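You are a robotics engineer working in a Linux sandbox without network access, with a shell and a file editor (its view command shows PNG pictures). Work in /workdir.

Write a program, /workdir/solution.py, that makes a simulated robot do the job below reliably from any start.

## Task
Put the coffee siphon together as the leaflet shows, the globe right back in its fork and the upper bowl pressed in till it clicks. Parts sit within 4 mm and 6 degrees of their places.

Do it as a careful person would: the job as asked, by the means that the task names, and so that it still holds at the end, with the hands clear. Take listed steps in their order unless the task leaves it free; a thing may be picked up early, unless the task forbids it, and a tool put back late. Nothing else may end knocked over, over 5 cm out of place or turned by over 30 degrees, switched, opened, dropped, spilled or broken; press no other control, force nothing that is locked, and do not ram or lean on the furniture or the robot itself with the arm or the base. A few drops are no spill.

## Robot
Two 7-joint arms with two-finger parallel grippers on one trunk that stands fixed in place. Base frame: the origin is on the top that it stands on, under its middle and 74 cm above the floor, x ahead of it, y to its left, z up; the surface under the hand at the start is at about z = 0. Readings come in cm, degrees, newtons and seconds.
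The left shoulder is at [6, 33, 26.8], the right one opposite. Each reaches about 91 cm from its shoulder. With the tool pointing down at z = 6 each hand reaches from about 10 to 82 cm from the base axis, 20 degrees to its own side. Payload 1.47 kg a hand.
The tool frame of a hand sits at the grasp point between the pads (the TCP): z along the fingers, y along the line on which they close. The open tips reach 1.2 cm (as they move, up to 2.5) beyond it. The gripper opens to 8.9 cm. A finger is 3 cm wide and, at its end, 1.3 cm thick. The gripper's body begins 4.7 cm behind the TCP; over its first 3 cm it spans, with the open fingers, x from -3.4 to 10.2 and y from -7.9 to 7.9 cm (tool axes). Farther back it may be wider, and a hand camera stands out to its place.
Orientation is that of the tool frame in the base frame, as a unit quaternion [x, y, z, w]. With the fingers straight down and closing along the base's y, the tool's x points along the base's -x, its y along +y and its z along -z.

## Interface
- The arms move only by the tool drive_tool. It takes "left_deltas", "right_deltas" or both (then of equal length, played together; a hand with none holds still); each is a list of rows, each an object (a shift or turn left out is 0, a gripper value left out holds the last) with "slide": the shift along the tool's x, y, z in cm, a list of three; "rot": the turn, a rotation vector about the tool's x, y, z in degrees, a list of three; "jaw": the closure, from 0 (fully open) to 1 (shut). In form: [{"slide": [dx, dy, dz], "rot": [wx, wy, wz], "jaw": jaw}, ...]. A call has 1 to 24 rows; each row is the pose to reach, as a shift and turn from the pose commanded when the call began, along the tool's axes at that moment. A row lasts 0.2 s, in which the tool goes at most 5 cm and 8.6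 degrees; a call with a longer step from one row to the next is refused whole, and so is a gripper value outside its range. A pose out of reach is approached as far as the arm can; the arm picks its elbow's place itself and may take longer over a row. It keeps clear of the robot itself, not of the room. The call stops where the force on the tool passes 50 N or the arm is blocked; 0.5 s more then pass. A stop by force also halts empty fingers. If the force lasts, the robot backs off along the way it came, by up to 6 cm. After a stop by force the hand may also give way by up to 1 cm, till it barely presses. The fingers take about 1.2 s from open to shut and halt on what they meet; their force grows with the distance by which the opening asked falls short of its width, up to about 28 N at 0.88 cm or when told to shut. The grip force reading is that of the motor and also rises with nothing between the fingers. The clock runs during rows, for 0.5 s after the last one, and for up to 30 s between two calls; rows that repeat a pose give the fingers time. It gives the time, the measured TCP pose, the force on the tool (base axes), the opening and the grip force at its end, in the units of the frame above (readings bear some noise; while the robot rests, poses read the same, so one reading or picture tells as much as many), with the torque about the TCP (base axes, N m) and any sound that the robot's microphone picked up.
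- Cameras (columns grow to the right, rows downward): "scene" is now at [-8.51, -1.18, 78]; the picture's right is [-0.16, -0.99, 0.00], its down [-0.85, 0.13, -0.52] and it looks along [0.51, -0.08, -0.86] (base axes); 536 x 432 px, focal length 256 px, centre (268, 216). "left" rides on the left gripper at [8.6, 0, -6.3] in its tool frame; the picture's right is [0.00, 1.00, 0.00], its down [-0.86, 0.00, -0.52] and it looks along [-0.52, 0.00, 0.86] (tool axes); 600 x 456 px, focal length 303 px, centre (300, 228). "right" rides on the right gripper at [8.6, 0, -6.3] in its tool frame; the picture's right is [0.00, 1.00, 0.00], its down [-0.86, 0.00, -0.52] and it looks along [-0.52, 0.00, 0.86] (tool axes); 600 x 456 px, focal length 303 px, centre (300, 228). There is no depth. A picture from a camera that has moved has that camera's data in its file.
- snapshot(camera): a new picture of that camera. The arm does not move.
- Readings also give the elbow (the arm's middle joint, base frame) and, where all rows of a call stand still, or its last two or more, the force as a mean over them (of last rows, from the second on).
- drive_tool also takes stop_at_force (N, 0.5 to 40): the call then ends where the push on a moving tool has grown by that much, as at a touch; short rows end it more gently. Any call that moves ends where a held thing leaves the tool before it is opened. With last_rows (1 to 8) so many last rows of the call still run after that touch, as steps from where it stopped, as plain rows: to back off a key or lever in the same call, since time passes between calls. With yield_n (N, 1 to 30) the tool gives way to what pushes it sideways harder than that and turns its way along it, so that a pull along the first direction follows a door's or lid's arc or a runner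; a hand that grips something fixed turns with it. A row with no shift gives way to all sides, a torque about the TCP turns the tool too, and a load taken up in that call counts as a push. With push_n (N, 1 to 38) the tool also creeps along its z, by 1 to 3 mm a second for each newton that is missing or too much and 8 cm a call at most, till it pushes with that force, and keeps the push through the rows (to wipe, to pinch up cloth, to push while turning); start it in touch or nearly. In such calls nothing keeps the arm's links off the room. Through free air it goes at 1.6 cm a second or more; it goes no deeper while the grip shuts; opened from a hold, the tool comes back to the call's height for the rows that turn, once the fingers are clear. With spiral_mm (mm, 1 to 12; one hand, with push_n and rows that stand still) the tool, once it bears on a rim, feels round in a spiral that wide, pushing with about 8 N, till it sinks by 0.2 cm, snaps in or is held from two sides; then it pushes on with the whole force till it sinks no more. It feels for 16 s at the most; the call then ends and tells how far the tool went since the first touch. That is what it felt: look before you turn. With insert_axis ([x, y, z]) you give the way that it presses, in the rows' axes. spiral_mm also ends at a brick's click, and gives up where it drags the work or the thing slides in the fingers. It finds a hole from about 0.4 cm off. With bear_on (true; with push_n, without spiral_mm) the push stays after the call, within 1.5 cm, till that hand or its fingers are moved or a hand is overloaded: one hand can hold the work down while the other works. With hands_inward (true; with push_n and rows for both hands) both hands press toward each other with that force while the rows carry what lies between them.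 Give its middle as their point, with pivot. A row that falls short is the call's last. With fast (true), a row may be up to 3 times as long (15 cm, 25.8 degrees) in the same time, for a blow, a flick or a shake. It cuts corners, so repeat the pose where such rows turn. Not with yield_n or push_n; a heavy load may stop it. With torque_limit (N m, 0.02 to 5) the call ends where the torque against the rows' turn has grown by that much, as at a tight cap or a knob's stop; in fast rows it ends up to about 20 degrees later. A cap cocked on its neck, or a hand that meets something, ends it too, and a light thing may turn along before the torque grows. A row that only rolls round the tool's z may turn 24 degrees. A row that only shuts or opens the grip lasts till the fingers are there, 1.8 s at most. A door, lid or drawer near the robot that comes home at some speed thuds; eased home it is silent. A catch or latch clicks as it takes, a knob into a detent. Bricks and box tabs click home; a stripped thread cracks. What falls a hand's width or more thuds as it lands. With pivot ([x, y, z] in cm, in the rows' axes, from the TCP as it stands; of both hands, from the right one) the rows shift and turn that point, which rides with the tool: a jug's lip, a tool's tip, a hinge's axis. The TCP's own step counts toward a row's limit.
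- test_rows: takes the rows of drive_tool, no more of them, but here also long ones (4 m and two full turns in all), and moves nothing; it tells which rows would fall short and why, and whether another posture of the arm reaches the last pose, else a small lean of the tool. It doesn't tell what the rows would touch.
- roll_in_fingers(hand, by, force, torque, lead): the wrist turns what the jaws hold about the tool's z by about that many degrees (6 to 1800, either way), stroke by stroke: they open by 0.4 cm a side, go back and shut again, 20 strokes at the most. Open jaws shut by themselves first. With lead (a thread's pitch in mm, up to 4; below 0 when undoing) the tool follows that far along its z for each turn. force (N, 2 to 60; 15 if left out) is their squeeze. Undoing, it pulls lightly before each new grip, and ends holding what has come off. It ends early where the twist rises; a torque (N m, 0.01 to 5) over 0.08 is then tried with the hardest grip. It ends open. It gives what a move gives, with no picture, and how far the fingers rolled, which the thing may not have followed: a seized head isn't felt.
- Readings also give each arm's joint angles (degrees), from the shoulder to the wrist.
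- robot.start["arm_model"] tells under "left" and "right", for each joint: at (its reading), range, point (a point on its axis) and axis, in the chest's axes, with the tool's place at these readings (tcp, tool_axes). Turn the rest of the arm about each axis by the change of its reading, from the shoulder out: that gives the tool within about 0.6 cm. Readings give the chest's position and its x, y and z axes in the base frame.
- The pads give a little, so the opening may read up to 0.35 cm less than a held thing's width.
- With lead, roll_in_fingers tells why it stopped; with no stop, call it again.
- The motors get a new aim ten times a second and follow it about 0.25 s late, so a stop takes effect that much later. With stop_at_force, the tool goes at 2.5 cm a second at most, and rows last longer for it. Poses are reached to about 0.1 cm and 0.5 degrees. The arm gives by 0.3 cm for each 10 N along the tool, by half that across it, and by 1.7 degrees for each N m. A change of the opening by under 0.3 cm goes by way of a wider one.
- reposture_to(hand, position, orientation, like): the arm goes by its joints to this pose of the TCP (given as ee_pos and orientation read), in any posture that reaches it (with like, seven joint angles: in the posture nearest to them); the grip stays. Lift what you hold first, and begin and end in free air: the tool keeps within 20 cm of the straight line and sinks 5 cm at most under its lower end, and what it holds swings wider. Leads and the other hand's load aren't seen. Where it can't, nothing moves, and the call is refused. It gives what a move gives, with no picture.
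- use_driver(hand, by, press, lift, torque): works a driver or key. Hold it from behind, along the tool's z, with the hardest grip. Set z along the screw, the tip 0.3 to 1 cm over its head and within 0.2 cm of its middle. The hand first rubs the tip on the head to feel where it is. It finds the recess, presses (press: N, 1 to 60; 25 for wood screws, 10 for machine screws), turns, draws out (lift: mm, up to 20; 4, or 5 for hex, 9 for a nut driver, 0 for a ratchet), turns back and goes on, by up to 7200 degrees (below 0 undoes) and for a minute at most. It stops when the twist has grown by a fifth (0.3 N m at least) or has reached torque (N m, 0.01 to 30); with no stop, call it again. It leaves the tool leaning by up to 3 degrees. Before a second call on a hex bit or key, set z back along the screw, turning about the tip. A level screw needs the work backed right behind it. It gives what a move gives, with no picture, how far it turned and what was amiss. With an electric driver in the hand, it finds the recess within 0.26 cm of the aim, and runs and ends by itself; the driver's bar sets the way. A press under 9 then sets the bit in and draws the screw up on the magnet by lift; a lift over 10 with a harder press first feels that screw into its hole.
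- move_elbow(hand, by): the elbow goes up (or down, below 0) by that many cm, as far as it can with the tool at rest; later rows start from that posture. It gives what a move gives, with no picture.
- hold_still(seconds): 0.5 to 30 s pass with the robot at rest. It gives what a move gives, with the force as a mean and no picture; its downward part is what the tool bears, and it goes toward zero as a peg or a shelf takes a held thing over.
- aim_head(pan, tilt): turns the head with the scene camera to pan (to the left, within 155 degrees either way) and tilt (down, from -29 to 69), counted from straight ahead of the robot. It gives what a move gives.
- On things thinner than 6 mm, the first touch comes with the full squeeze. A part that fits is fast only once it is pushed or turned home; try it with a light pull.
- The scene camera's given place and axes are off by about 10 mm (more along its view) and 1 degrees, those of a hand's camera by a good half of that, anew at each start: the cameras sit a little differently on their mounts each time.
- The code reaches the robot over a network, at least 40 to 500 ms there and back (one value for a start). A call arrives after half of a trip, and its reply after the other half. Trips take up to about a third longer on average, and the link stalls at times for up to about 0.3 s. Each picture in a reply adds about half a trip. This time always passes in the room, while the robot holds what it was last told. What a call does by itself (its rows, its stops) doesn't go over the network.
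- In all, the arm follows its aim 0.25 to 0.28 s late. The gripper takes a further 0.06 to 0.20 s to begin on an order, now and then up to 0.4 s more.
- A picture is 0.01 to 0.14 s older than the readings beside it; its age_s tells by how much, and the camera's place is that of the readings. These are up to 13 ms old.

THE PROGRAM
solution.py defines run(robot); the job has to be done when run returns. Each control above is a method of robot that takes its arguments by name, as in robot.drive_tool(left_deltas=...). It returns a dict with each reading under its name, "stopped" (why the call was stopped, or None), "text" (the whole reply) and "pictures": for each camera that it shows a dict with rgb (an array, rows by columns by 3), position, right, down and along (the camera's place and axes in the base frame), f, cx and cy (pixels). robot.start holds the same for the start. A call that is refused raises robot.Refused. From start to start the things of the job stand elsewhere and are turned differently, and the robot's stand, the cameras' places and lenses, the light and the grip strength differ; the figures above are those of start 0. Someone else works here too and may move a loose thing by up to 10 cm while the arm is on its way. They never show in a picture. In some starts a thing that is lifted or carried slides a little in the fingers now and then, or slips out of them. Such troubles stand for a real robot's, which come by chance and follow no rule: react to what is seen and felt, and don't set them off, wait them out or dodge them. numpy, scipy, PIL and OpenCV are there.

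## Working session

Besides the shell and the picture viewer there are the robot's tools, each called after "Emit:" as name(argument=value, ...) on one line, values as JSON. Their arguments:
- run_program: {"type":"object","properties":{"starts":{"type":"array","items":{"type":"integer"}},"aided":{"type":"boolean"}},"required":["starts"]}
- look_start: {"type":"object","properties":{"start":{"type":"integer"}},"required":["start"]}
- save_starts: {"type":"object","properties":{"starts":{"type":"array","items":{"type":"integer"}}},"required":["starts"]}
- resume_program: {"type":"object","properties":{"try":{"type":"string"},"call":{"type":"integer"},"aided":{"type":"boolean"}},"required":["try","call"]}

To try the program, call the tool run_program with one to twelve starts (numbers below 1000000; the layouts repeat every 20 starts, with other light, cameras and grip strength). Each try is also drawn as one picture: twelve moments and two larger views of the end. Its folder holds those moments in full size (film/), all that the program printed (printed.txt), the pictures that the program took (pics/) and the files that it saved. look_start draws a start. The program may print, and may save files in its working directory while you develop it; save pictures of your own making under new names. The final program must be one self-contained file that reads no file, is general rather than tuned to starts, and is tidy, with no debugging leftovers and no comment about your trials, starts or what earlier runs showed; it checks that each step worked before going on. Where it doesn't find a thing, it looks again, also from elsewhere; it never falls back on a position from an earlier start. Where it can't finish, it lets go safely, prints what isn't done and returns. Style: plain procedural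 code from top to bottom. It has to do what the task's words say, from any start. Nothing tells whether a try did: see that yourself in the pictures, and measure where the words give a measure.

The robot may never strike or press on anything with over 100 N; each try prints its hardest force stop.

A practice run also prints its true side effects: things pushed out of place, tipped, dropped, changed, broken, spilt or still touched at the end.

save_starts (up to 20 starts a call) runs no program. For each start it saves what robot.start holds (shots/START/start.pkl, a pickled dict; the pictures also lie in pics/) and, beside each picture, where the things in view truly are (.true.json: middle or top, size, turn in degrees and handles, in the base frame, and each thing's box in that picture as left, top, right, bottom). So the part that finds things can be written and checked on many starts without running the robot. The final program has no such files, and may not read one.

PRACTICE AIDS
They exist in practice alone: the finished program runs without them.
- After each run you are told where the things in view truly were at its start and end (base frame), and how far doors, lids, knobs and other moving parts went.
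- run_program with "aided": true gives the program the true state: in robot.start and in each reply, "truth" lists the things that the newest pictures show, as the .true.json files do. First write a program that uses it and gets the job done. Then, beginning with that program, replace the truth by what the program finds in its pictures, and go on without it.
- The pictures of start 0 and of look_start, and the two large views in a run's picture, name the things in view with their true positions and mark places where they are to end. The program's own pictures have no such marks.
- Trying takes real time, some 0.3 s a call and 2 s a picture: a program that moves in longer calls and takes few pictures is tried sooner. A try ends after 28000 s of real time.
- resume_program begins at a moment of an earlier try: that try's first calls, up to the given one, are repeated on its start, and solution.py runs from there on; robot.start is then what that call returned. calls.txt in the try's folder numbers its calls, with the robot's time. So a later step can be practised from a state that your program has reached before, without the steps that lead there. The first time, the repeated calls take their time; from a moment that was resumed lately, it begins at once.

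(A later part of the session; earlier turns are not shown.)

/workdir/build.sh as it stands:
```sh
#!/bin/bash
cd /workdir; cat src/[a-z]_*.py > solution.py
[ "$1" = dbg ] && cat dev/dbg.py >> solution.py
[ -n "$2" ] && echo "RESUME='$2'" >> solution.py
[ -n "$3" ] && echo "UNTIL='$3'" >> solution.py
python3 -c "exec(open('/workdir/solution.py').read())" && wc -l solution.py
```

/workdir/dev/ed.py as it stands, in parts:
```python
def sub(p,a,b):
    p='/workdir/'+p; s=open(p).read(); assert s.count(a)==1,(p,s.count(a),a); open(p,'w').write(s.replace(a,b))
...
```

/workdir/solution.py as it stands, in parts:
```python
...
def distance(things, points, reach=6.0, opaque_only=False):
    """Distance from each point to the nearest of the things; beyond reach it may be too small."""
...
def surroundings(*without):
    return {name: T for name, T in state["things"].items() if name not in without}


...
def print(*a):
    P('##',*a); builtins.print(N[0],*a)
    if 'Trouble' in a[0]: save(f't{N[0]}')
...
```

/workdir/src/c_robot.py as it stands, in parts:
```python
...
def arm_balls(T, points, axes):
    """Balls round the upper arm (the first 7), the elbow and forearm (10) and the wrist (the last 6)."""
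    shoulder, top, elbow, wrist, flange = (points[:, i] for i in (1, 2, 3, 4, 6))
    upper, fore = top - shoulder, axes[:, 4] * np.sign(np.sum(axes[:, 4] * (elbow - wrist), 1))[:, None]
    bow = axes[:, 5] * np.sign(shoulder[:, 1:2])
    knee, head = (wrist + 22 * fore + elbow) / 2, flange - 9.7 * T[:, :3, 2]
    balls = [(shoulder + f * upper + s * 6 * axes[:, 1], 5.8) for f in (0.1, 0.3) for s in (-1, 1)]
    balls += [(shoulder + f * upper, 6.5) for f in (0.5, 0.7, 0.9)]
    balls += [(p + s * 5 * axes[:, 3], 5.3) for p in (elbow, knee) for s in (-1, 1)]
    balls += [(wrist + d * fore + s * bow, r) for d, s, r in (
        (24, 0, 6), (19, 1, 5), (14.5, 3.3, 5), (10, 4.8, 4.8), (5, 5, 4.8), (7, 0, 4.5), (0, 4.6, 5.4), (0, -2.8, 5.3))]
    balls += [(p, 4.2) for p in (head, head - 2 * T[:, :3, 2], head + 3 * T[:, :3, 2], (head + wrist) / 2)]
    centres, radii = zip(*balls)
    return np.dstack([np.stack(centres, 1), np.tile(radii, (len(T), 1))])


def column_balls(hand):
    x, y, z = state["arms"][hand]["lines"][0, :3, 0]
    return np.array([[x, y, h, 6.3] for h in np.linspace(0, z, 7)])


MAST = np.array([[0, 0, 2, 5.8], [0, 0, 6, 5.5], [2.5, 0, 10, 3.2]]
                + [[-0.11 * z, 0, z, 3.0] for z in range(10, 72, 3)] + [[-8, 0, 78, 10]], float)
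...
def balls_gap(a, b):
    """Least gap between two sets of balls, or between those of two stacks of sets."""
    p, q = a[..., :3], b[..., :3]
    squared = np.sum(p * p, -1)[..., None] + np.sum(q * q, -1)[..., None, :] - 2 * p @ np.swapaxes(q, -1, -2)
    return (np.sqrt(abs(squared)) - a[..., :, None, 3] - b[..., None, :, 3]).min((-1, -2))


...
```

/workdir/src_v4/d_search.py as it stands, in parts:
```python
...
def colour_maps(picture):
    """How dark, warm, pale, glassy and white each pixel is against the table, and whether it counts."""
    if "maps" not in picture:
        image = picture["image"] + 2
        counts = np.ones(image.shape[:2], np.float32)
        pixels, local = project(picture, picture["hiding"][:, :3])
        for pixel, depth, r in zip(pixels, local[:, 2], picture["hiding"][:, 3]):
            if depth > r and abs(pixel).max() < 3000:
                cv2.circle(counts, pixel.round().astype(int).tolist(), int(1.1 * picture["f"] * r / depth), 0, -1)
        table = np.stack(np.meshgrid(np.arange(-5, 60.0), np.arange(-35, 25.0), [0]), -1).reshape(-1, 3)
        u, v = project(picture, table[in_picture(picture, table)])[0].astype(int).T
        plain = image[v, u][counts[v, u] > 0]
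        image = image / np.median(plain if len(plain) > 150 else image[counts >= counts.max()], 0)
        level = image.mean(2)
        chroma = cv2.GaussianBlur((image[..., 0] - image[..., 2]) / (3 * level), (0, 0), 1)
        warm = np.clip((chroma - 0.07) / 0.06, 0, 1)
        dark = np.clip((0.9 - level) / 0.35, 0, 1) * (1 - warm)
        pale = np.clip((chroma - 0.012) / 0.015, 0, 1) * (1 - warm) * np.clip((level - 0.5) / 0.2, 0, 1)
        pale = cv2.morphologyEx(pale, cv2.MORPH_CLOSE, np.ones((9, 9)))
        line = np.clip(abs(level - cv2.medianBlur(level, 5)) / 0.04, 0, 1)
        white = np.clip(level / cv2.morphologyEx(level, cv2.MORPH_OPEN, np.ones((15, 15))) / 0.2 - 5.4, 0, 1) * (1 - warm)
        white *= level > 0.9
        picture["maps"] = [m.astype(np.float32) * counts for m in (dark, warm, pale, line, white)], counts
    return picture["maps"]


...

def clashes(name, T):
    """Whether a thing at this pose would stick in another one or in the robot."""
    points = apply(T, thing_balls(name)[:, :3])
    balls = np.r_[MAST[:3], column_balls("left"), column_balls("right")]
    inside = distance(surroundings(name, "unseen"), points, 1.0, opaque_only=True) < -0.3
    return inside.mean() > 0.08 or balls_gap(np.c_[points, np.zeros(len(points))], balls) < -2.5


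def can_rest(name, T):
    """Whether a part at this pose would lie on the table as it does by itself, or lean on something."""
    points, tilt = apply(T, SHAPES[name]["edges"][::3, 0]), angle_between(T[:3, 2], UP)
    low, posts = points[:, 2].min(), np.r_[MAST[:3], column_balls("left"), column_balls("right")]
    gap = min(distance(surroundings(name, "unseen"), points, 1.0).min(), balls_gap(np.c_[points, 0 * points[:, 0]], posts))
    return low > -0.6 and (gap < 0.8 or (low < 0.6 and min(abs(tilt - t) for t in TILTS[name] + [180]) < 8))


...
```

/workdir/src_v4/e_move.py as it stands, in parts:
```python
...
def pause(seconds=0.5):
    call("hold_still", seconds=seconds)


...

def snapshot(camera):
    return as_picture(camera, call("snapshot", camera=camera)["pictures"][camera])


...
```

```bash
cd /workdir; python3 - <<'E'
exec(open('dev/ed.py').read())
sub('src/c_robot.py','''        (24, 0, 6), (19, 1, 5), (14.5, 3.3, 5), (10, 4.8, 4.8), (5, 5, 4.8), (7, 0, 4.5), (0, 4.6, 5.4), (0, -2.8, 5.3))]
''','''        (24, 0, 6), (19, 1, 5), (14.5, 3.3, 5), (10, 4.8, 4.8), (5, 5, 4.8), (7, 0, 4.5),
        (0, 4.6, 5.4), (0, -2.8, 5.3))]
''')
sub('src/d_search.py','''        white = np.clip(level / cv2.morphologyEx(level, cv2.MORPH_OPEN, np.ones((15, 15))) / 0.2 - 5.4, 0, 1) * (1 - warm)
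        white *= level > 0.9
''','''        ground = cv2.morphologyEx(level, cv2.MORPH_OPEN, np.ones((15, 15)))
        white = np.clip(level / ground / 0.2 - 5.4, 0, 1) * (1 - warm) * (level > 0.9)
''')
sub('src/d_search.py','''    low, posts = points[:, 2].min(), np.r_[MAST[:3], column_balls("left"), column_balls("right")]
    gap = min(distance(surroundings(name, "unseen"), points, 1.0).min(), balls_gap(np.c_[points, 0 * points[:, 0]], posts))
''','''    low = points[:, 2].min()
    gap = min(distance(surroundings(name, "unseen"), points, 1.0).min(), gap_to_posts(points))
''')
sub('src/d_search.py','''    balls = np.r_[MAST[:3], column_balls("left"), column_balls("right")]
    inside = distance(surroundings(name, "unseen"), points, 1.0, opaque_only=True) < -0.3
    return inside.mean() > 0.08 or balls_gap(np.c_[points, np.zeros(len(points))], balls) < -2.5
''','''    inside = distance(surroundings(name, "unseen"), points, 1.0, opaque_only=True) < -0.3
    return inside.mean() > 0.08 or gap_to_posts(points) < -2.5
''')
sub('src/d_search.py','''def clashes(name, T):''','''def gap_to_posts(points):
    """Least gap of the points to the feet of the robot's mast and columns."""
    return balls_gap(np.c_[points, np.zeros(len(points))], np.r_[MAST[:3], column_balls("left"), column_balls("right")])


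def clashes(name, T):''')
E
./build.sh; awk 'length>120{print FILENAME": "FNR": "length}' solution.py; python3 - <<'E'
import ast,re
s=open('/workdir/solution.py').read(); t=ast.parse(s)
names=[]
for n in t.body:
    if isinstance(n,(ast.FunctionDef,ast.ClassDef)): names.append(n.name)
    if isinstance(n,ast.Assign):
        for x in ast.walk(n.targets[0]):
            if isinstance(x,ast.Name): names.append(x.id)
    if isinstance(n,(ast.Import,ast.ImportFrom)): names+=[a.asname or a.name for a in n.names]
for n in names:
    if len(re.findall(r'\b'+n+r'\b',s))<2: print('unused',n)
for f in ast.walk(t):
    if isinstance(f,ast.FunctionDef):
        st={x.id for x in ast.walk(f) if isinstance(x,ast.Name) and isinstance(x.ctx,ast.Store)}|{a.arg for a in f.args.args}
        ld={x.id for x in ast.walk(f) if isinstance(x,ast.Name) and isinstance(x.ctx,ast.Load)}
        if st-ld-{'_'}: print(f.name,st-ld-{'_'})
import collections
print(collections.Counter(re.findall(r'state\["([a-z ]+)"\]',s)))
E
grep -n -B3 '^# ------' solution.py | cat -A | cut -c1-90 | head -70; tail -3 solution.py | cat -A
```

```text
1938 solution.py
unused map_coordinates
unused run
seen_from_above {'target'}
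Counter({'things': 86, 'held': 32, 'done': 19, 'doubted': 15, 'aim': 13, 'reading': 9, 'errors': 7, 'arms': 6, 'booked': 4, 'plans': 3, 'sounds': 3, 'table': 3, 'failed': 3, 'tries': 3, 'robot': 2, 'missed': 2, 'taken from': 2, 'troubles': 1})
22-    """A step did not go as planned."""$
23-$
24-$
25:# ---------------------------------------------------------------- poses$
--$
71-    return np.array(out)$
72-$
73-$
74:# ---------------------------------------------------------------- shapes$
--$
241-}$
242-$
243-$
244:# ---------------------------------------------------------------- the robot's body$
--$
422-    return np.clip(q, *state["arms"][hand]["limits"])$
423-$
424-$
425:# ---------------------------------------------------------------- clearances$
--$
563-    return None, None$
564-$
565-$
566:# ---------------------------------------------------------------- fitting shapes to t
--$
749-    return T @ shift(*np.mean(SHAPES[name]["box"], 0)), np.array([cm, cm, cm, degrees,
750-$
751-$
752:# ---------------------------------------------------------------- searching pictures 
--$
947-    return [T for _, T in sorted(ranked, key=lambda entry: -entry[0])[:4]]$
948-$
949-$
950:# ---------------------------------------------------------------- moving$
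--$
1143-    glide(hand, shift(z=corners[1][2, 3] - state["aim"][hand][2, 3]) @ state["aim"][h
1144-$
1145-$
1146:# ---------------------------------------------------------------- ways to take a par
--$
1414-    return plans$
1415-$
1416-$
1417:# ---------------------------------------------------------------- looking$
--$
1600-        state["table"] = feet[feet[:, 2] < 1, :2].tolist()$
1601-$
1602-$
1603:# ---------------------------------------------------------------- the steps$
        print("The globe is not right back in its fork.")$
    else:$
        print("The siphon is put together.")$
```

```bash
cd /workdir; sed -i '/from scipy.ndimage import map_coordinates/d' src/a_geom.py; grep -l map_coordinates dev/*.py; ./build.sh; grep -c "DEV ONLY" solution.py
```

```text
1937 solution.py
0
```

Emit:
run_program(starts=[127,120,121,122,123,124,125,126,128,129,130,131])

```text
start 127: the program ran to its end; ended at 785 s after 553 calls; force stops 0; side effects: none; picture: runs/026_start127/film.png
truly, at the start (base frame, cm): siphon stand middle [6.2, -12.5, 8.9], turned 88.0 degrees; spirit burner middle [7.1, 19.9, 2.3], turned 50.0 degrees; glass globe middle [23.9, 4.9, 5.6], turned -122.0 degrees; filter rod middle [28.2, -31.4, 12.1], turned -69.0 degrees; siphon lid middle [7.9, 8.9, 1.6], turned 170.0 degrees; upper bowl middle [25.3, -7.9, 2.5], turned -129.0 degrees; wooden bowl rest middle [26.6, -27.2, 5.2], turned -69.0 degrees; leaflet middle [48.7, 14.0, 13.3], turned -95.0 degrees
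truly, at the end (base frame, cm): siphon stand middle [6.2, -12.5, 8.9], turned 88.0 degrees; spirit burner middle [8.3, -12.5, 3.7], turned 59.0 degrees; glass globe middle [8.2, -12.5, 12.5], turned -120.0 degrees; siphon lid middle [8.2, -12.5, 29.0], turned 145.0 degrees; upper bowl middle [8.2, -12.5, 18.4], turned -98.0 degrees; wooden bowl rest middle [26.6, -27.2, 5.2], turned -69.0 degrees
Trouble: the burner is not where it was.
The siphon is put together.

start 120: the program ran to its end; ended at 877 s after 495 calls; force stops 0; side effects: none; picture: runs/026_start120/film.png
truly, at the start (base frame, cm): siphon stand middle [36.4, -17.7, 8.9], turned 53.0 degrees; spirit burner middle [44.7, -6.9, 2.3], turned 21.0 degrees; glass globe middle [55.6, -23.6, 5.6], turned 129.0 degrees; filter rod middle [24.0, 10.1, 12.1], turned 128.0 degrees; siphon lid middle [46.2, 5.3, 1.6], turned 172.0 degrees; upper bowl middle [24.9, -5.0, 2.8], turned -155.0 degrees; leaflet middle [39.5, -48.3, 13.3], turned 133.0 degrees; wooden bowl rest middle [26.8, 6.5, 5.2], turned 128.0 degrees
truly, at the end (base frame, cm): siphon stand middle [36.4, -17.7, 8.9], turned 53.0 degrees; spirit burner middle [38.0, -18.9, 3.7], turned 38.0 degrees; glass globe middle [38.0, -19.0, 12.5], turned 132.0 degrees; siphon lid middle [37.9, -18.9, 29.0], turned 160.0 degrees; upper bowl middle [38.0, -19.0, 18.4], turned -125.0 degrees; leaflet middle [39.5, -48.3, 13.3], turned 133.0 degrees
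Trouble: the burner is not where it was.
The siphon is put together.

start 121: the program ran to its end; ended at 760 s after 519 calls; force stops 0; side effects: none; picture: runs/026_start121/film.png
truly, at the start (base frame, cm): siphon stand middle [38.5, -21.5, 8.9], turned 65.0 degrees; spirit burner middle [67.1, -32.1, 2.3], turned 18.0 degrees; glass globe middle [55.8, -39.0, 5.6], turned 57.0 degrees; filter rod middle [20.5, 0.2, 12.1], turned 133.0 degrees; siphon lid middle [60.0, -12.9, 1.6], turned -176.0 degrees; upper bowl middle [33.1, -4.4, 2.5], turned -154.0 degrees; leaflet middle [46.2, -59.2, 13.3], turned 133.0 degrees; wooden bowl rest middle [23.6, -3.1, 5.2], turned 133.0 degrees
truly, at the end (base frame, cm): siphon stand middle [38.5, -21.5, 8.9], turned 65.0 degrees; spirit burner middle [40.4, -22.3, 3.7], turned 71.0 degrees; glass globe middle [40.2, -22.3, 12.5], turned -125.0 degrees; siphon lid middle [40.3, -22.2, 29.0], turned -161.0 degrees; upper bowl middle [40.2, -22.3, 18.4], turned 178.0 degrees; leaflet middle [46.2, -59.2, 13.3], turned 133.0 degrees
Trouble: the globe is not where it was.
The siphon is put together.

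start 122: the program ran to its end; ended at 715 s after 476 calls; force stops 0; side effects: none; picture: runs/026_start122/film.png
truly, at the start (base frame, cm): siphon stand middle [33.3, -14.4, 8.9], turned 122.0 degrees; spirit burner middle [62.9, -15.2, 2.3], turned -23.0 degrees; glass globe middle [58.3, -31.6, 5.6], turned -59.0 degrees; filter rod middle [32.7, 17.6, 12.1], turned 100.0 degrees; siphon lid middle [16.7, 10.0, 1.6], turned 85.0 degrees; upper bowl middle [56.8, -2.8, 2.5], turned 35.0 degrees; wooden bowl rest middle [33.5, 13.2, 5.2], turned 100.0 degrees; leaflet middle [44.4, -52.3, 13.3], turned 137.0 degrees
truly, at the end (base frame, cm): siphon stand middle [33.3, -14.4, 8.9], turned 122.0 degrees; spirit burner middle [35.1, -13.4, 3.7], turned -29.0 degrees; glass globe middle [35.1, -13.4, 12.5], turned -27.0 degrees; siphon lid middle [35.1, -13.4, 29.0], turned 43.0 degrees; upper bowl middle [35.1, -13.4, 18.4], turned -115.0 degrees; wooden bowl rest middle [33.5, 13.2, 5.2], turned 100.0 degrees; leaflet middle [44.4, -52.3, 13.3], turned 137.0 degrees
Trouble: the bowl is no longer in the fingers.
The siphon is put together.

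start 123: the program ran to its end; ended at 1110 s after 614 calls; force stops 0; side effects: none; picture: runs/026_start123/film.png
truly, at the start (base frame, cm): siphon stand middle [35.9, -24.0, 8.9], turned -144.0 degrees; spirit burner middle [37.9, -3.2, 2.3], turned -56.0 degrees; glass globe middle [53.1, -31.2, 5.6], turned -174.0 degrees; filter rod middle [23.8, 13.8, 12.1], turned 123.0 degrees; siphon lid middle [49.6, -18.5, 1.6], turned 59.0 degrees; upper bowl middle [33.6, -0.8, 2.5], turned -34.0 degrees; leaflet middle [39.1, -55.4, 13.3], turned 133.0 degrees; wooden bowl rest middle [26.2, 10.1, 5.2], turned 123.0 degrees
truly, at the end (base frame, cm): siphon stand middle [40.1, -26.8, 8.9], turned -140.0 degrees; spirit burner middle [38.9, -25.3, 3.7], turned 103.0 degrees; glass globe middle [38.8, -25.3, 12.5], turned -144.0 degrees; filter rod middle [22.5, 13.3, 12.1], turned 126.0 degrees; siphon lid middle [49.6, -18.5, 1.6], turned 59.0 degrees; upper bowl middle [38.8, -25.3, 18.4], turned -24.0 degrees; leaflet middle [39.1, -55.4, 13.3], turned 133.0 degrees
Trouble: the stand is not where it was.
Trouble: the rod is not where it was.
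Trouble: there is no way to take the rod.
Trouble: there is no way to take the rod.
Trouble: there is no way to take the rod.
Trouble: there is no way to take the rod.
Trouble: there is no way to take the rod.
Not in place: rod, lid.

start 124: the program ran to its end; ended at 750 s after 514 calls; force stops 0; side effects: none; picture: runs/026_start124/film.png
truly, at the start (base frame, cm): siphon stand middle [34.7, -14.9, 8.9], turned 115.0 degrees; spirit burner middle [64.6, -27.0, 2.3], turned -76.0 degrees; glass globe middle [56.1, -16.7, 5.6], turned -74.0 degrees; filter rod middle [26.4, 7.0, 12.1], turned 111.0 degrees; siphon lid middle [50.2, -5.5, 1.6], turned -142.0 degrees; upper bowl middle [22.8, -5.8, 2.5], turned -168.0 degrees; leaflet middle [46.0, -56.8, 13.3], turned 124.0 degrees; wooden bowl rest middle [28.0, 2.8, 5.2], turned 111.0 degrees
truly, at the end (base frame, cm): siphon stand middle [34.7, -14.9, 8.9], turned 115.0 degrees; spirit burner middle [36.5, -14.1, 3.7], turned -75.0 degrees; glass globe middle [36.4, -14.0, 12.5], turned -66.0 degrees; siphon lid middle [36.4, -14.0, 29.0], turned -165.0 degrees; upper bowl middle [36.4, -14.0, 18.4], turned -101.0 degrees; leaflet middle [46.0, -56.8, 13.3], turned 124.0 degrees
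Trouble: the bowl is not where it was.
The siphon is put together.

start 125: the program ran to its end; ended at 648 s after 418 calls; force stops 0; side effects: none; picture: runs/026_start125/film.png
truly, at the start (base frame, cm): siphon stand middle [36.1, -18.5, 8.9], turned 134.0 degrees; spirit burner middle [48.4, -28.6, 2.3], turned -76.0 degrees; glass globe middle [58.2, -20.8, 5.6], turned -48.0 degrees; filter rod middle [18.1, 3.1, 12.1], turned 145.0 degrees; siphon lid middle [43.6, 0.8, 1.6], turned 9.0 degrees; upper bowl middle [28.7, -6.8, 2.5], turned -40.0 degrees; wooden bowl rest middle [21.7, 0.6, 5.2], turned 145.0 degrees; leaflet middle [44.3, -52.6, 13.3], turned 132.0 degrees
truly, at the end (base frame, cm): siphon stand middle [36.1, -18.5, 8.9], turned 134.0 degrees; spirit burner middle [37.6, -17.2, 3.7], turned -94.0 degrees; glass globe middle [37.5, -17.2, 12.5], turned -35.0 degrees; siphon lid middle [37.6, -17.2, 29.0], turned -9.0 degrees; upper bowl middle [37.5, -17.2, 18.4], turned -23.0 degrees; leaflet middle [44.3, -52.6, 13.3], turned 132.0 degrees
The siphon is put together.

start 126: the program ran to its end; ended at 728 s after 498 calls; force stops 0; side effects: none; picture: runs/026_start126/film.png
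truly, at the start (base frame, cm): siphon stand middle [22.3, -10.8, 8.9], turned 43.0 degrees; spirit burner middle [42.0, -15.9, 2.3], turned -124.0 degrees; glass globe middle [47.5, -24.1, 5.6], turned 114.0 degrees; filter rod middle [8.6, 9.6, 12.1], turned 134.0 degrees; siphon lid middle [26.2, 10.3, 1.6], turned -106.0 degrees; upper bowl middle [38.5, -1.2, 2.5], turned -49.0 degrees; leaflet middle [41.3, -53.1, 13.3], turned 147.0 degrees; wooden bowl rest middle [11.7, 6.3, 5.2], turned 134.0 degrees
truly, at the end (base frame, cm): siphon stand middle [22.3, -10.8, 8.9], turned 43.0 degrees; spirit burner middle [23.7, -12.2, 3.7], turned 156.0 degrees; glass globe middle [23.7, -12.3, 12.5], turned 140.0 degrees; siphon lid middle [23.7, -12.3, 29.0], turned -131.0 degrees; upper bowl middle [23.7, -12.3, 18.4], turned -126.0 degrees; leaflet middle [41.3, -53.1, 13.3], turned 147.0 degrees
Trouble: the globe is no longer in the fingers.
The siphon is put together.

start 128: the program ran to its end; ended at 613 s after 376 calls; force stops 0; side effects: none; picture: runs/026_start128/film.png
truly, at the start (base frame, cm): siphon stand middle [34.5, -13.4, 8.9], turned 15.0 degrees; spirit burner middle [60.8, -10.5, 2.3], turned -169.0 degrees; glass globe middle [48.7, -28.3, 5.6], turned 116.0 degrees; filter rod middle [16.9, 15.5, 12.1], turned 162.0 degrees; siphon lid middle [43.8, 10.1, 1.6], turned -56.0 degrees; upper bowl middle [22.0, 6.9, 2.7], turned -28.0 degrees; leaflet middle [38.9, -53.0, 13.3], turned 126.0 degrees; wooden bowl rest middle [21.2, 14.1, 5.2], turned 162.0 degrees
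truly, at the end (base frame, cm): siphon stand middle [34.5, -13.4, 8.9], turned 15.0 degrees; spirit burner middle [35.1, -15.3, 3.7], turned 132.0 degrees; glass globe middle [35.1, -15.4, 12.5], turned 124.0 degrees; siphon lid middle [35.1, -15.4, 29.0], turned -98.0 degrees; upper bowl middle [35.1, -15.4, 18.4], turned -2.0 degrees; leaflet middle [38.9, -53.0, 13.3], turned 126.0 degrees
The siphon is put together.

start 129: the program ran to its end; ended at 635 s after 392 calls; force stops 0; side effects: none; picture: runs/026_start129/film.png
truly, at the start (base frame, cm): siphon stand middle [39.2, -18.0, 8.9], turned -138.0 degrees; spirit burner middle [56.7, -7.4, 2.3], turned 84.0 degrees; glass globe middle [62.1, -22.5, 5.6], turned 45.0 degrees; filter rod middle [16.9, 3.3, 12.1], turned 147.0 degrees; siphon lid middle [47.8, 4.1, 1.6], turned -124.0 degrees; upper bowl middle [25.1, 5.4, 2.7], turned 104.0 degrees; leaflet middle [48.2, -58.9, 13.3], turned 121.0 degrees; wooden bowl rest middle [20.6, 0.8, 5.2], turned 147.0 degrees
truly, at the end (base frame, cm): siphon stand middle [39.2, -18.0, 8.9], turned -138.0 degrees; spirit burner middle [37.9, -16.5, 3.7], turned 54.0 degrees; glass globe middle [37.9, -16.5, 12.5], turned 77.0 degrees; siphon lid middle [37.9, -16.6, 29.0], turned -141.0 degrees; upper bowl middle [37.9, -16.5, 18.4], turned 54.0 degrees
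The siphon is put together.

start 130: the program ran to its end; ended at 527 s after 390 calls; force stops 0; side effects: none; picture: runs/026_start130/film.png
truly, at the start (base frame, cm): siphon stand middle [56.5, -8.7, 8.9], turned -136.0 degrees; spirit burner middle [42.1, 11.4, 2.3], turned 39.0 degrees; glass globe middle [47.2, -29.5, 5.6], turned -42.0 degrees; filter rod middle [23.9, -7.1, 12.1], turned 153.0 degrees; siphon lid middle [33.7, 2.7, 1.6], turned -75.0 degrees; upper bowl middle [44.8, -17.2, 2.5], turned 59.0 degrees; leaflet middle [40.5, -50.5, 13.3], turned 129.0 degrees; wooden bowl rest middle [27.9, -9.2, 5.2], turned 153.0 degrees
truly, at the end (base frame, cm): siphon stand middle [56.5, -8.7, 8.9], turned -136.0 degrees; spirit burner middle [55.1, -7.1, 3.7], turned 67.0 degrees; glass globe middle [55.0, -7.3, 12.5], turned 13.0 degrees; siphon lid middle [55.0, -7.3, 29.0], turned -96.0 degrees; upper bowl middle [55.0, -7.3, 18.4], turned 44.0 degrees; leaflet middle [40.5, -50.5, 13.3], turned 129.0 degrees
The siphon is put together.

start 131: the program ran to its end; ended at 648 s after 386 calls; force stops 0; side effects: none; picture: runs/026_start131/film.png
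truly, at the start (base frame, cm): siphon stand middle [42.1, 8.8, 8.9], turned 26.0 degrees; spirit burner middle [64.4, -16.5, 2.3], turned -27.0 degrees; glass globe middle [48.7, -15.8, 5.6], turned 1.0 degrees; filter rod middle [25.4, 2.0, 12.1], turned 142.0 degrees; siphon lid middle [60.9, -7.1, 1.6], turned -104.0 degrees; upper bowl middle [20.8, -6.9, 2.5], turned -132.0 degrees; wooden bowl rest middle [28.9, -0.8, 5.2], turned 142.0 degrees
truly, at the end (base frame, cm): siphon stand middle [42.1, 8.8, 8.9], turned 26.0 degrees; spirit burner middle [42.9, 7.0, 3.7], turned -89.0 degrees; glass globe middle [43.0, 6.9, 12.5], turned 21.0 degrees; siphon lid middle [43.0, 7.0, 29.0], turned -86.0 degrees; upper bowl middle [43.0, 6.9, 18.4], turned -2.0 degrees; leaflet middle [41.3, -56.1, 13.3], turned 149.0 degrees
The siphon is put together.
```

View /workdir/runs/026_start123/film.png

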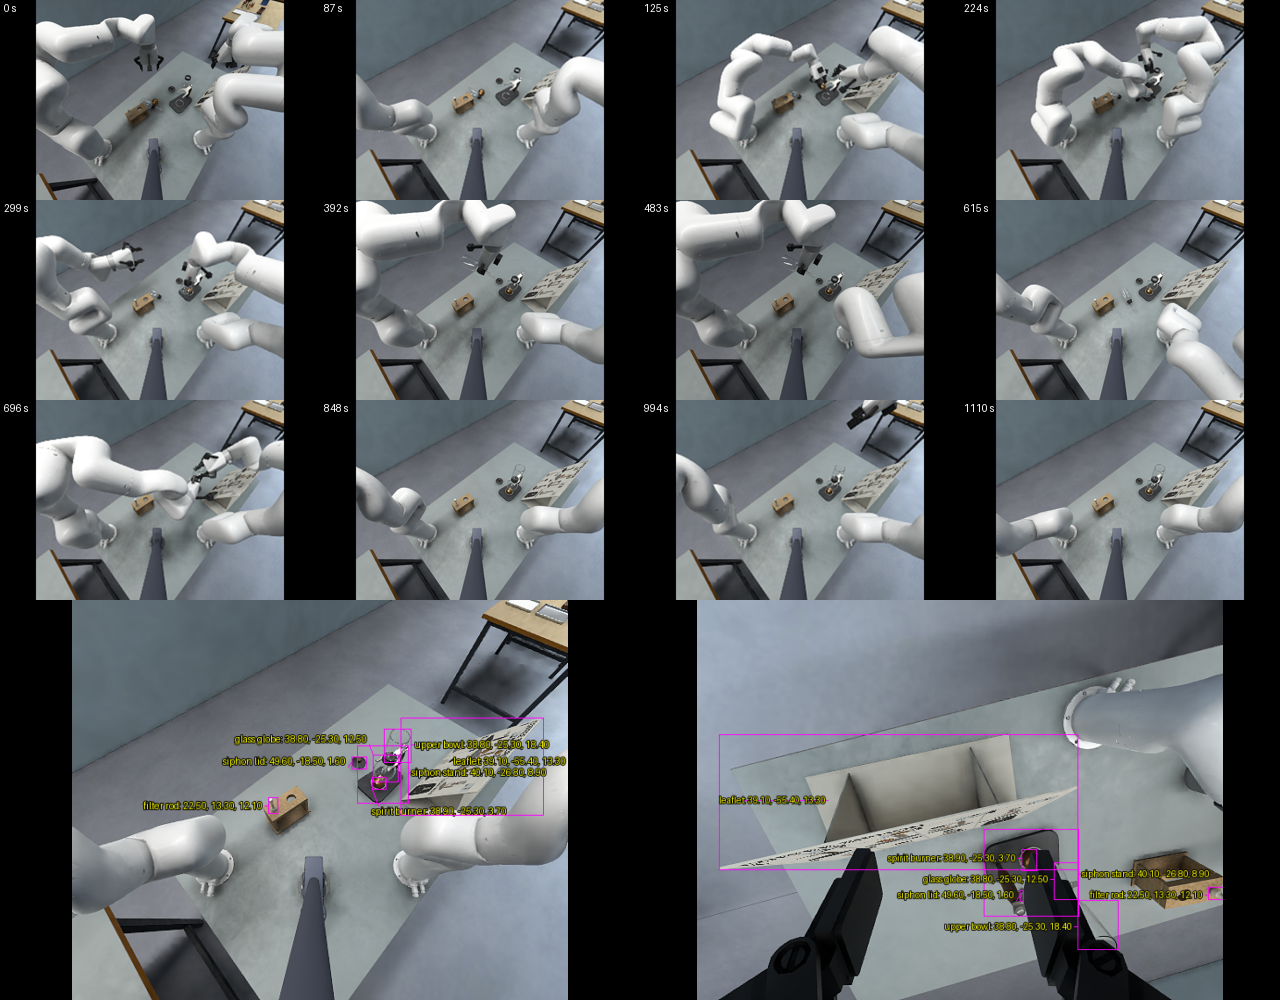

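```bash
cd /workdir; cp solution.py solution_clean_026.py.bak; ls runs/026_start123 runs/026_start123/film; ls runs/026_start123/pics | wc -l; cat runs/026_start123/printed.txt; wc -l runs/026_start123/calls.txt; head -5 runs/026_start123/calls.txt | cut -c1-200
```

```text
runs/026_start123:
calls.txt
film
film.png
pics
printed.txt
solution.py

runs/026_start123/film:
00_0s.png
01_87s.png
02_125s.png
03_224s.png
04_299s.png
05_392s.png
06_483s.png
07_615s.png
08_696s.png
09_848s.png
10_994s.png
11_1110s.png
290
Trouble: the stand is not where it was.
Trouble: the rod is not where it was.
Trouble: there is no way to take the rod.
Trouble: there is no way to take the rod.
Trouble: there is no way to take the rod.
Trouble: there is no way to take the rod.
Trouble: there is no way to take the rod.
Not in place: rod, lid.
614 runs/026_start123/calls.txt
1 3.5 s drive_tool
2 4.6 s drive_tool
3 8.1 s drive_tool
4 9.1 s drive_tool
5 11.3 s reposture_to
```

```bash
cd /workdir; awk '$2>690' runs/026_start123/calls.txt | head -110 | tr '\n' ';' | sed 's/ s / /g; s/drive_tool/D/g; s/reposture_to/R/g; s/hold_still/H/g; s/snapshot/S/g'; ls runs/026_start123/pics | grep png | tail -75 | tr '\n' ' '
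```

```text
412 690.4 D;413 692.6 H;414 693.5 D;415 694.5 D;416 695.4 D;417 696.5 D;418 697.6 D;419 701.3 D;420 702.5 H;421 702.7 S;422 704.1 H;423 704.3 S;424 706.0 H;425 706.2 S;426 707.8 R;427 709.5 R;428 711.2 R;429 712.5 H;430 712.7 S;431 714.8 R;432 717.1 R;433 748.4 aim_head;434 749.6 H;435 749.8 S;436 751.1 H;437 751.3 S;438 752.6 H;439 752.8 S;440 755.4 R;441 757.3 R;442 759.2 R;443 760.5 H;444 760.6 S;445 763.1 R;446 764.3 H;447 764.5 S;448 767.1 R;449 769.1 R;450 770.4 H;451 770.6 S;452 773.2 R;453 775.3 R;454 777.3 R;455 779.3 R;456 780.5 H;457 780.7 S;458 783.3 R;459 785.2 R;460 787.8 R;461 791.0 R;462 792.2 H;463 792.4 S;464 795.4 R;465 796.9 R;466 798.1 H;467 798.3 S;468 801.0 R;469 802.8 R;470 805.4 R;471 806.6 H;472 806.8 S;473 809.4 R;474 810.6 H;475 810.8 S;476 813.1 R;477 815.5 R;478 846.7 aim_head;479 847.9 H;480 848.1 S;481 849.4 H;482 849.6 S;483 851.0 H;484 851.1 S;485 854.4 R;486 855.6 H;487 855.8 S;488 858.8 R;489 860.7 R;490 861.9 H;491 862.1 S;492 864.5 R;493 866.4 R;494 867.6 H;495 867.8 S;496 870.2 R;497 872.1 R;498 874.0 R;499 875.2 H;500 875.4 S;501 877.9 R;502 879.8 R;503 883.0 R;504 884.9 R;505 886.9 R;506 888.9 R;507 890.1 H;508 890.3 S;509 892.5 R;510 894.2 R;511 895.4 H;512 895.6 S;513 897.9 R;514 899.7 R;515 901.4 R;516 902.6 H;517 902.8 S;518 905.0 R;519 906.2 H;520 906.4 S;521 909.0 R;321_scene.png 329_scene.png 334_scene.png 336_left.png 338_right.png 344_left.png 348_left.png 353_left.png 360_left.png 367_right.png 371_right.png 377_right.png 381_right.png 385_right.png 390_right.png 393_right.png 397_scene.png 403_right.png 406_right.png 411_scene.png 416_right.png 418_scene.png 424_left.png 426_scene.png 433_left.png 440_right.png 442_left.png 457_right.png 459_left.png 461_scene.png 466_scene.png 471_scene.png 473_left.png 475_right.png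 480_left.png 483_left.png 487_left.png 493_left.png 500_right.png 504_right.png 509_right.png 512_right.png 518_scene.png 520_left.png 522_right.png 525_left.png 529_left.png 533_left.png 538_left.png 546_right.png 551_right.png 556_right.png 559_right.png 563_scene.png 565_left.png 567_right.png 571_left.png 574_left.png 579_left.png 585_left.png 594_right.png 599_right.png 603_right.png 606_right.png 610_scene.png 612_left.png 614_right.png 618_left.png 622_left.png 627_left.png 632_left.png 641_right.png 645_right.png 651_right.png 654_right.png 
```

```bash
cd /workdir; mv solution_clean_026.py.bak dev/clean_026.py; ./build.sh dbg
```

```text
2044 solution.py
```

Emit:
run_program(starts=[123,132,133,134,135,136,137,138,139,143,147,140], aided=true)

```text
start 123: the program ran to its end; ended at 729 s after 463 calls; force stops 0; side effects: none; picture: runs/027_start123/film.png
truly, at the start (base frame, cm): siphon stand middle [35.9, -24.0, 8.9], turned -144.0 degrees; spirit burner middle [37.9, -3.2, 2.3], turned -56.0 degrees; glass globe middle [53.1, -31.2, 5.6], turned -174.0 degrees; filter rod middle [23.8, 13.8, 12.1], turned 123.0 degrees; siphon lid middle [49.6, -18.5, 1.6], turned 59.0 degrees; upper bowl middle [33.6, -0.8, 2.5], turned -34.0 degrees; leaflet middle [39.1, -55.4, 13.3], turned 133.0 degrees; wooden bowl rest middle [26.2, 10.1, 5.2], turned 123.0 degrees
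truly, at the end (base frame, cm): siphon stand middle [35.9, -24.0, 8.9], turned -144.0 degrees; spirit burner middle [34.8, -22.3, 3.7], turned 9.0 degrees; glass globe middle [34.8, -22.3, 12.5], turned -133.0 degrees; siphon lid middle [34.9, -22.3, 29.0], turned -147.0 degrees; upper bowl middle [34.8, -22.3, 18.4], turned 137.0 degrees; leaflet middle [39.1, -55.4, 13.3], turned 133.0 degrees
461 The siphon is put together.

start 132: the program ran to its end; ended at 866 s after 493 calls; force stops 0; side effects: none; picture: runs/027_start132/film.png
truly, at the start (base frame, cm): siphon stand middle [33.4, -21.8, 8.9], turned -149.0 degrees; spirit burner middle [47.1, -6.5, 2.3], turned 84.0 degrees; glass globe middle [55.0, -21.1, 5.6], turned 36.0 degrees; filter rod middle [16.1, 3.9, 12.1], turned 134.0 degrees; siphon lid middle [21.9, 15.2, 1.6], turned -50.0 degrees; upper bowl middle [46.3, 6.2, 2.5], turned -161.0 degrees; leaflet middle [34.8, -53.9, 13.3], turned 140.0 degrees; wooden bowl rest middle [19.2, 0.6, 5.2], turned 134.0 degrees
truly, at the end (base frame, cm): siphon stand middle [33.4, -21.8, 8.9], turned -149.0 degrees; spirit burner middle [32.5, -20.1, 3.7], turned 76.0 degrees; glass globe middle [32.4, -20.1, 12.5], turned 43.0 degrees; siphon lid middle [32.4, -20.2, 29.0], turned -97.0 degrees; upper bowl middle [32.4, -20.1, 18.4], turned -3.0 degrees; leaflet middle [34.8, -53.9, 13.3], turned 140.0 degrees
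365 Trouble: the leaflet is not where it was.
493 The siphon is put together.

start 133: the program ran to its end; ended at 751 s after 409 calls; force stops 0; side effects: none; picture: runs/027_start133/film.png
truly, at the start (base frame, cm): siphon stand middle [37.7, -13.2, 8.9], turned -28.0 degrees; spirit burner middle [57.2, -15.9, 2.3], turned -83.0 degrees; glass globe middle [43.2, -32.7, 5.6], turned -65.0 degrees; filter rod middle [17.5, -0.7, 12.1], turned 135.0 degrees; siphon lid middle [49.5, -1.1, 1.6], turned 70.0 degrees; upper bowl middle [26.1, 5.0, 2.5], turned -123.0 degrees; leaflet middle [30.1, -58.0, 13.3], turned 136.0 degrees; wooden bowl rest middle [20.7, -3.9, 5.2], turned 135.0 degrees
truly, at the end (base frame, cm): siphon stand middle [37.7, -13.2, 8.9], turned -28.0 degrees; spirit burner middle [36.8, -15.0, 3.7], turned -18.0 degrees; glass globe middle [36.8, -14.9, 12.5], turned -30.0 degrees; siphon lid middle [36.8, -14.9, 29.0], turned 51.0 degrees; upper bowl middle [36.8, -14.9, 18.4], turned -145.0 degrees; leaflet middle [30.1, -58.0, 13.3], turned 136.0 degrees
409 The siphon is put together.

start 134: the program ran to its end; ended at 767 s after 488 calls; force stops 0; side effects: none; picture: runs/027_start134/film.png
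truly, at the start (base frame, cm): siphon stand middle [38.2, -11.3, 8.9], turned 135.0 degrees; spirit burner middle [54.3, -28.7, 2.3], turned 43.0 degrees; glass globe middle [39.0, -29.6, 5.6], turned 142.0 degrees; filter rod middle [24.3, 15.4, 12.1], turned 143.0 degrees; siphon lid middle [47.9, 3.8, 1.6], turned 123.0 degrees; upper bowl middle [34.6, 4.1, 2.5], turned 144.0 degrees; wooden bowl rest middle [28.0, 12.7, 5.2], turned 143.0 degrees; leaflet middle [34.5, -54.6, 13.3], turned 138.0 degrees
truly, at the end (base frame, cm): siphon stand middle [38.2, -11.3, 8.9], turned 135.0 degrees; spirit burner middle [39.6, -10.0, 3.7], turned 72.0 degrees; glass globe middle [39.6, -9.9, 12.5], turned -174.0 degrees; siphon lid middle [39.6, -9.8, 29.0], turned 99.0 degrees; upper bowl middle [39.6, -9.9, 18.4], turned -164.0 degrees; leaflet middle [34.5, -54.6, 13.3], turned 138.0 degrees
118 Trouble: the globe is no longer in the fingers.
488 The siphon is put together.

start 135: the program ran to its end; ended at 1061 s after 660 calls; force stops 0; side effects: none; picture: runs/027_start135/film.png
truly, at the start (base frame, cm): siphon stand middle [37.8, -18.3, 8.9], turned -43.0 degrees; spirit burner middle [48.2, -6.1, 2.3], turned -35.0 degrees; glass globe middle [57.6, -25.4, 5.6], turned 170.0 degrees; filter rod middle [15.9, 1.4, 12.1], turned 131.0 degrees; siphon lid middle [36.4, 10.9, 1.6], turned -97.0 degrees; upper bowl middle [13.9, -7.9, 2.8], turned 123.0 degrees; wooden bowl rest middle [18.9, -2.0, 5.2], turned 131.0 degrees; leaflet middle [36.5, -52.8, 13.3], turned 132.0 degrees
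truly, at the end (base frame, cm): siphon stand middle [45.0, -24.6, 8.9], turned -52.0 degrees; spirit burner middle [43.4, -25.8, 3.7], turned 26.0 degrees; glass globe middle [43.5, -25.9, 12.5], turned -178.0 degrees; siphon lid middle [43.5, -25.8, 29.0], turned -141.0 degrees; upper bowl middle [43.5, -25.9, 18.4], turned 12.0 degrees; leaflet middle [36.5, -52.8, 13.3], turned 132.0 degrees
54 Trouble: the stand is not where it was.
302 Trouble: the bowl did not come clear.
658 The siphon is put together.

start 136: the program ran to its end; ended at 906 s after 473 calls; force stops 0; side effects: none; picture: runs/027_start136/film.png
truly, at the start (base frame, cm): siphon stand middle [29.5, -15.3, 8.9], turned 49.0 degrees; spirit burner middle [62.8, -18.5, 2.3], turned -177.0 degrees; glass globe middle [44.0, -22.3, 5.6], turned 133.0 degrees; filter rod middle [20.9, 8.8, 12.1], turned 135.0 degrees; siphon lid middle [17.2, -0.4, 1.6], turned -135.0 degrees; upper bowl middle [53.8, 4.2, 2.5], turned 133.0 degrees; leaflet middle [35.1, -52.6, 13.3], turned 135.0 degrees; wooden bowl rest middle [24.0, 5.7, 5.2], turned 135.0 degrees
truly, at the end (base frame, cm): siphon stand middle [19.7, -16.6, 8.9], turned 47.0 degrees; spirit burner middle [21.3, -17.9, 3.7], turned 130.0 degrees; glass globe middle [21.2, -18.1, 12.5], turned 170.0 degrees; siphon lid middle [21.2, -18.2, 29.0], turned 26.0 degrees; upper bowl middle [21.2, -18.1, 18.4], turned -26.0 degrees; leaflet middle [35.1, -52.6, 13.3], turned 135.0 degrees
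73 Trouble: the stand is not where it was.
472 The siphon is put together.

start 137: the program ran to its end; ended at 576 s after 420 calls; force stops 0; side effects: none; picture: runs/027_start137/film.png
truly, at the start (base frame, cm): siphon stand middle [33.0, -18.0, 8.9], turned 169.0 degrees; spirit burner middle [60.4, -25.8, 2.3], turned -74.0 degrees; glass globe middle [47.7, -30.3, 5.6], turned -61.0 degrees; filter rod middle [16.1, 4.3, 12.1], turned 149.0 degrees; siphon lid middle [43.4, 5.0, 1.6], turned -141.0 degrees; upper bowl middle [52.3, 0.5, 2.5], turned 12.0 degrees; leaflet middle [38.4, -56.5, 13.3], turned 134.0 degrees; wooden bowl rest middle [19.9, 2.0, 5.2], turned 149.0 degrees
truly, at the end (base frame, cm): siphon stand middle [33.0, -18.0, 8.9], turned 169.0 degrees; spirit burner middle [33.4, -16.0, 3.7], turned -4.0 degrees; glass globe middle [33.3, -16.0, 12.5], turned -37.0 degrees; siphon lid middle [33.3, -16.0, 29.0], turned -178.0 degrees; upper bowl middle [33.3, -16.0, 18.4], turned -116.0 degrees; leaflet middle [38.4, -56.5, 13.3], turned 134.0 degrees
420 The siphon is put together.

start 138: the program ran to its end; ended at 592 s after 427 calls; force stops 0; side effects: none; picture: runs/027_start138/film.png
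truly, at the start (base frame, cm): siphon stand middle [22.7, 9.6, 8.9], turned 34.0 degrees; spirit burner middle [13.0, 1.7, 2.3], turned -144.0 degrees; glass globe middle [20.1, -15.3, 5.6], turned -129.0 degrees; filter rod middle [43.5, 22.1, 12.1], turned 24.0 degrees; siphon lid middle [43.7, 2.3, 1.6], turned -148.0 degrees; upper bowl middle [54.7, 3.2, 2.5], turned 122.0 degrees; wooden bowl rest middle [39.5, 20.2, 5.2], turned 24.0 degrees
truly, at the end (base frame, cm): siphon stand middle [22.7, 9.6, 8.9], turned 34.0 degrees; spirit burner middle [23.7, 7.9, 3.7], turned -165.0 degrees; glass globe middle [23.8, 7.9, 12.5], turned 61.0 degrees; siphon lid middle [23.8, 7.9, 29.0], turned -115.0 degrees; upper bowl middle [23.8, 7.9, 18.4], turned -97.0 degrees
426 The siphon is put together.

start 139: the program ran to its end; ended at 701 s after 469 calls; force stops 0; side effects: none; picture: runs/027_start139/film.png
truly, at the start (base frame, cm): siphon stand middle [44.2, -15.3, 8.9], turned -50.0 degrees; spirit burner middle [57.0, -1.8, 2.3], turned -104.0 degrees; glass globe middle [55.5, -26.6, 5.6], turned 135.0 degrees; filter rod middle [25.8, 8.9, 12.1], turned 122.0 degrees; siphon lid middle [31.3, 19.7, 1.6], turned 152.0 degrees; upper bowl middle [37.9, 0.0, 2.5], turned 120.0 degrees; wooden bowl rest middle [28.3, 5.1, 5.2], turned 122.0 degrees
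truly, at the end (base frame, cm): siphon stand middle [44.2, -15.3, 8.9], turned -50.0 degrees; spirit burner middle [42.7, -16.5, 3.7], turned -85.0 degrees; glass globe middle [42.5, -16.6, 12.5], turned -140.0 degrees; siphon lid middle [42.5, -16.5, 29.0], turned 94.0 degrees; upper bowl middle [42.5, -16.6, 18.4], turned 52.0 degrees
468 The siphon is put together.

start 143: the program ran to its end; ended at 729 s after 447 calls; force stops 0; side effects: none; picture: runs/027_start143/film.png
truly, at the start (base frame, cm): siphon stand middle [35.9, -24.0, 8.9], turned -144.0 degrees; spirit burner middle [37.9, -3.2, 2.3], turned -56.0 degrees; glass globe middle [53.1, -31.2, 5.6], turned -174.0 degrees; filter rod middle [23.8, 13.8, 12.1], turned 123.0 degrees; siphon lid middle [49.6, -18.5, 1.6], turned 59.0 degrees; upper bowl middle [33.6, -0.8, 2.5], turned -34.0 degrees; leaflet middle [39.1, -55.4, 13.3], turned 133.0 degrees; wooden bowl rest middle [26.2, 10.1, 5.2], turned 123.0 degrees
truly, at the end (base frame, cm): siphon stand middle [35.9, -24.0, 8.9], turned -144.0 degrees; spirit burner middle [34.8, -22.3, 3.7], turned 20.0 degrees; glass globe middle [34.8, -22.4, 12.5], turned -153.0 degrees; siphon lid middle [34.8, -22.5, 29.0], turned -79.0 degrees; upper bowl middle [34.8, -22.4, 18.4], turned 137.0 degrees; leaflet middle [39.1, -55.4, 13.3], turned 133.0 degrees
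445 The siphon is put together.

start 147: the program ran to its end; ended at 1226 s after 757 calls; force stops 0; side effects: none; picture: runs/027_start147/film.png
truly, at the start (base frame, cm): siphon stand middle [6.2, -12.5, 8.9], turned 88.0 degrees; spirit burner middle [7.1, 19.9, 2.3], turned 50.0 degrees; glass globe middle [23.9, 4.9, 5.6], turned -122.0 degrees; filter rod middle [28.2, -31.4, 12.1], turned -69.0 degrees; siphon lid middle [7.9, 8.9, 1.6], turned 170.0 degrees; upper bowl middle [25.3, -7.9, 2.5], turned -129.0 degrees; leaflet middle [48.7, 14.0, 13.3], turned -95.0 degrees; wooden bowl rest middle [26.6, -27.2, 5.2], turned -69.0 degrees
truly, at the end (base frame, cm): siphon stand middle [6.2, -12.5, 8.9], turned 88.0 degrees; spirit burner middle [8.3, -12.6, 3.7], turned 97.0 degrees; glass globe middle [8.2, -12.5, 12.5], turned -92.0 degrees; siphon lid middle [8.1, -12.5, 29.0], turned 130.0 degrees; upper bowl middle [8.2, -12.5, 18.4], turned -98.0 degrees
61 Trouble: the burner is no longer in the fingers.
248 Trouble: the bowl is not where it was.
442 Trouble: the rod is not where it was.
747 The siphon is put together.

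start 140: the program ran to its end; ended at 760 s after 493 calls; force stops 0; side effects: none; picture: runs/027_start140/film.png
truly, at the start (base frame, cm): siphon stand middle [36.4, -17.7, 8.9], turned 53.0 degrees; spirit burner middle [44.7, -6.9, 2.3], turned 21.0 degrees; glass globe middle [55.6, -23.6, 5.6], turned 129.0 degrees; filter rod middle [24.0, 10.1, 12.1], turned 128.0 degrees; siphon lid middle [46.2, 5.3, 1.6], turned 172.0 degrees; upper bowl middle [24.9, -5.0, 2.8], turned -155.0 degrees; wooden bowl rest middle [26.8, 6.5, 5.2], turned 128.0 degrees; leaflet middle [39.5, -48.3, 13.3], turned 133.0 degrees
truly, at the end (base frame, cm): siphon stand middle [36.4, -17.7, 8.9], turned 53.0 degrees; spirit burner middle [38.0, -18.8, 3.7], turned 37.0 degrees; glass globe middle [38.0, -18.8, 12.5], turned 146.0 degrees; siphon lid middle [38.0, -18.8, 29.0], turned 157.0 degrees; upper bowl middle [38.0, -18.8, 18.4], turned -48.0 degrees; leaflet middle [39.5, -48.3, 13.3], turned 133.0 degrees
205 Trouble: the bowl is no longer in the fingers.
493 The siphon is put together.
```

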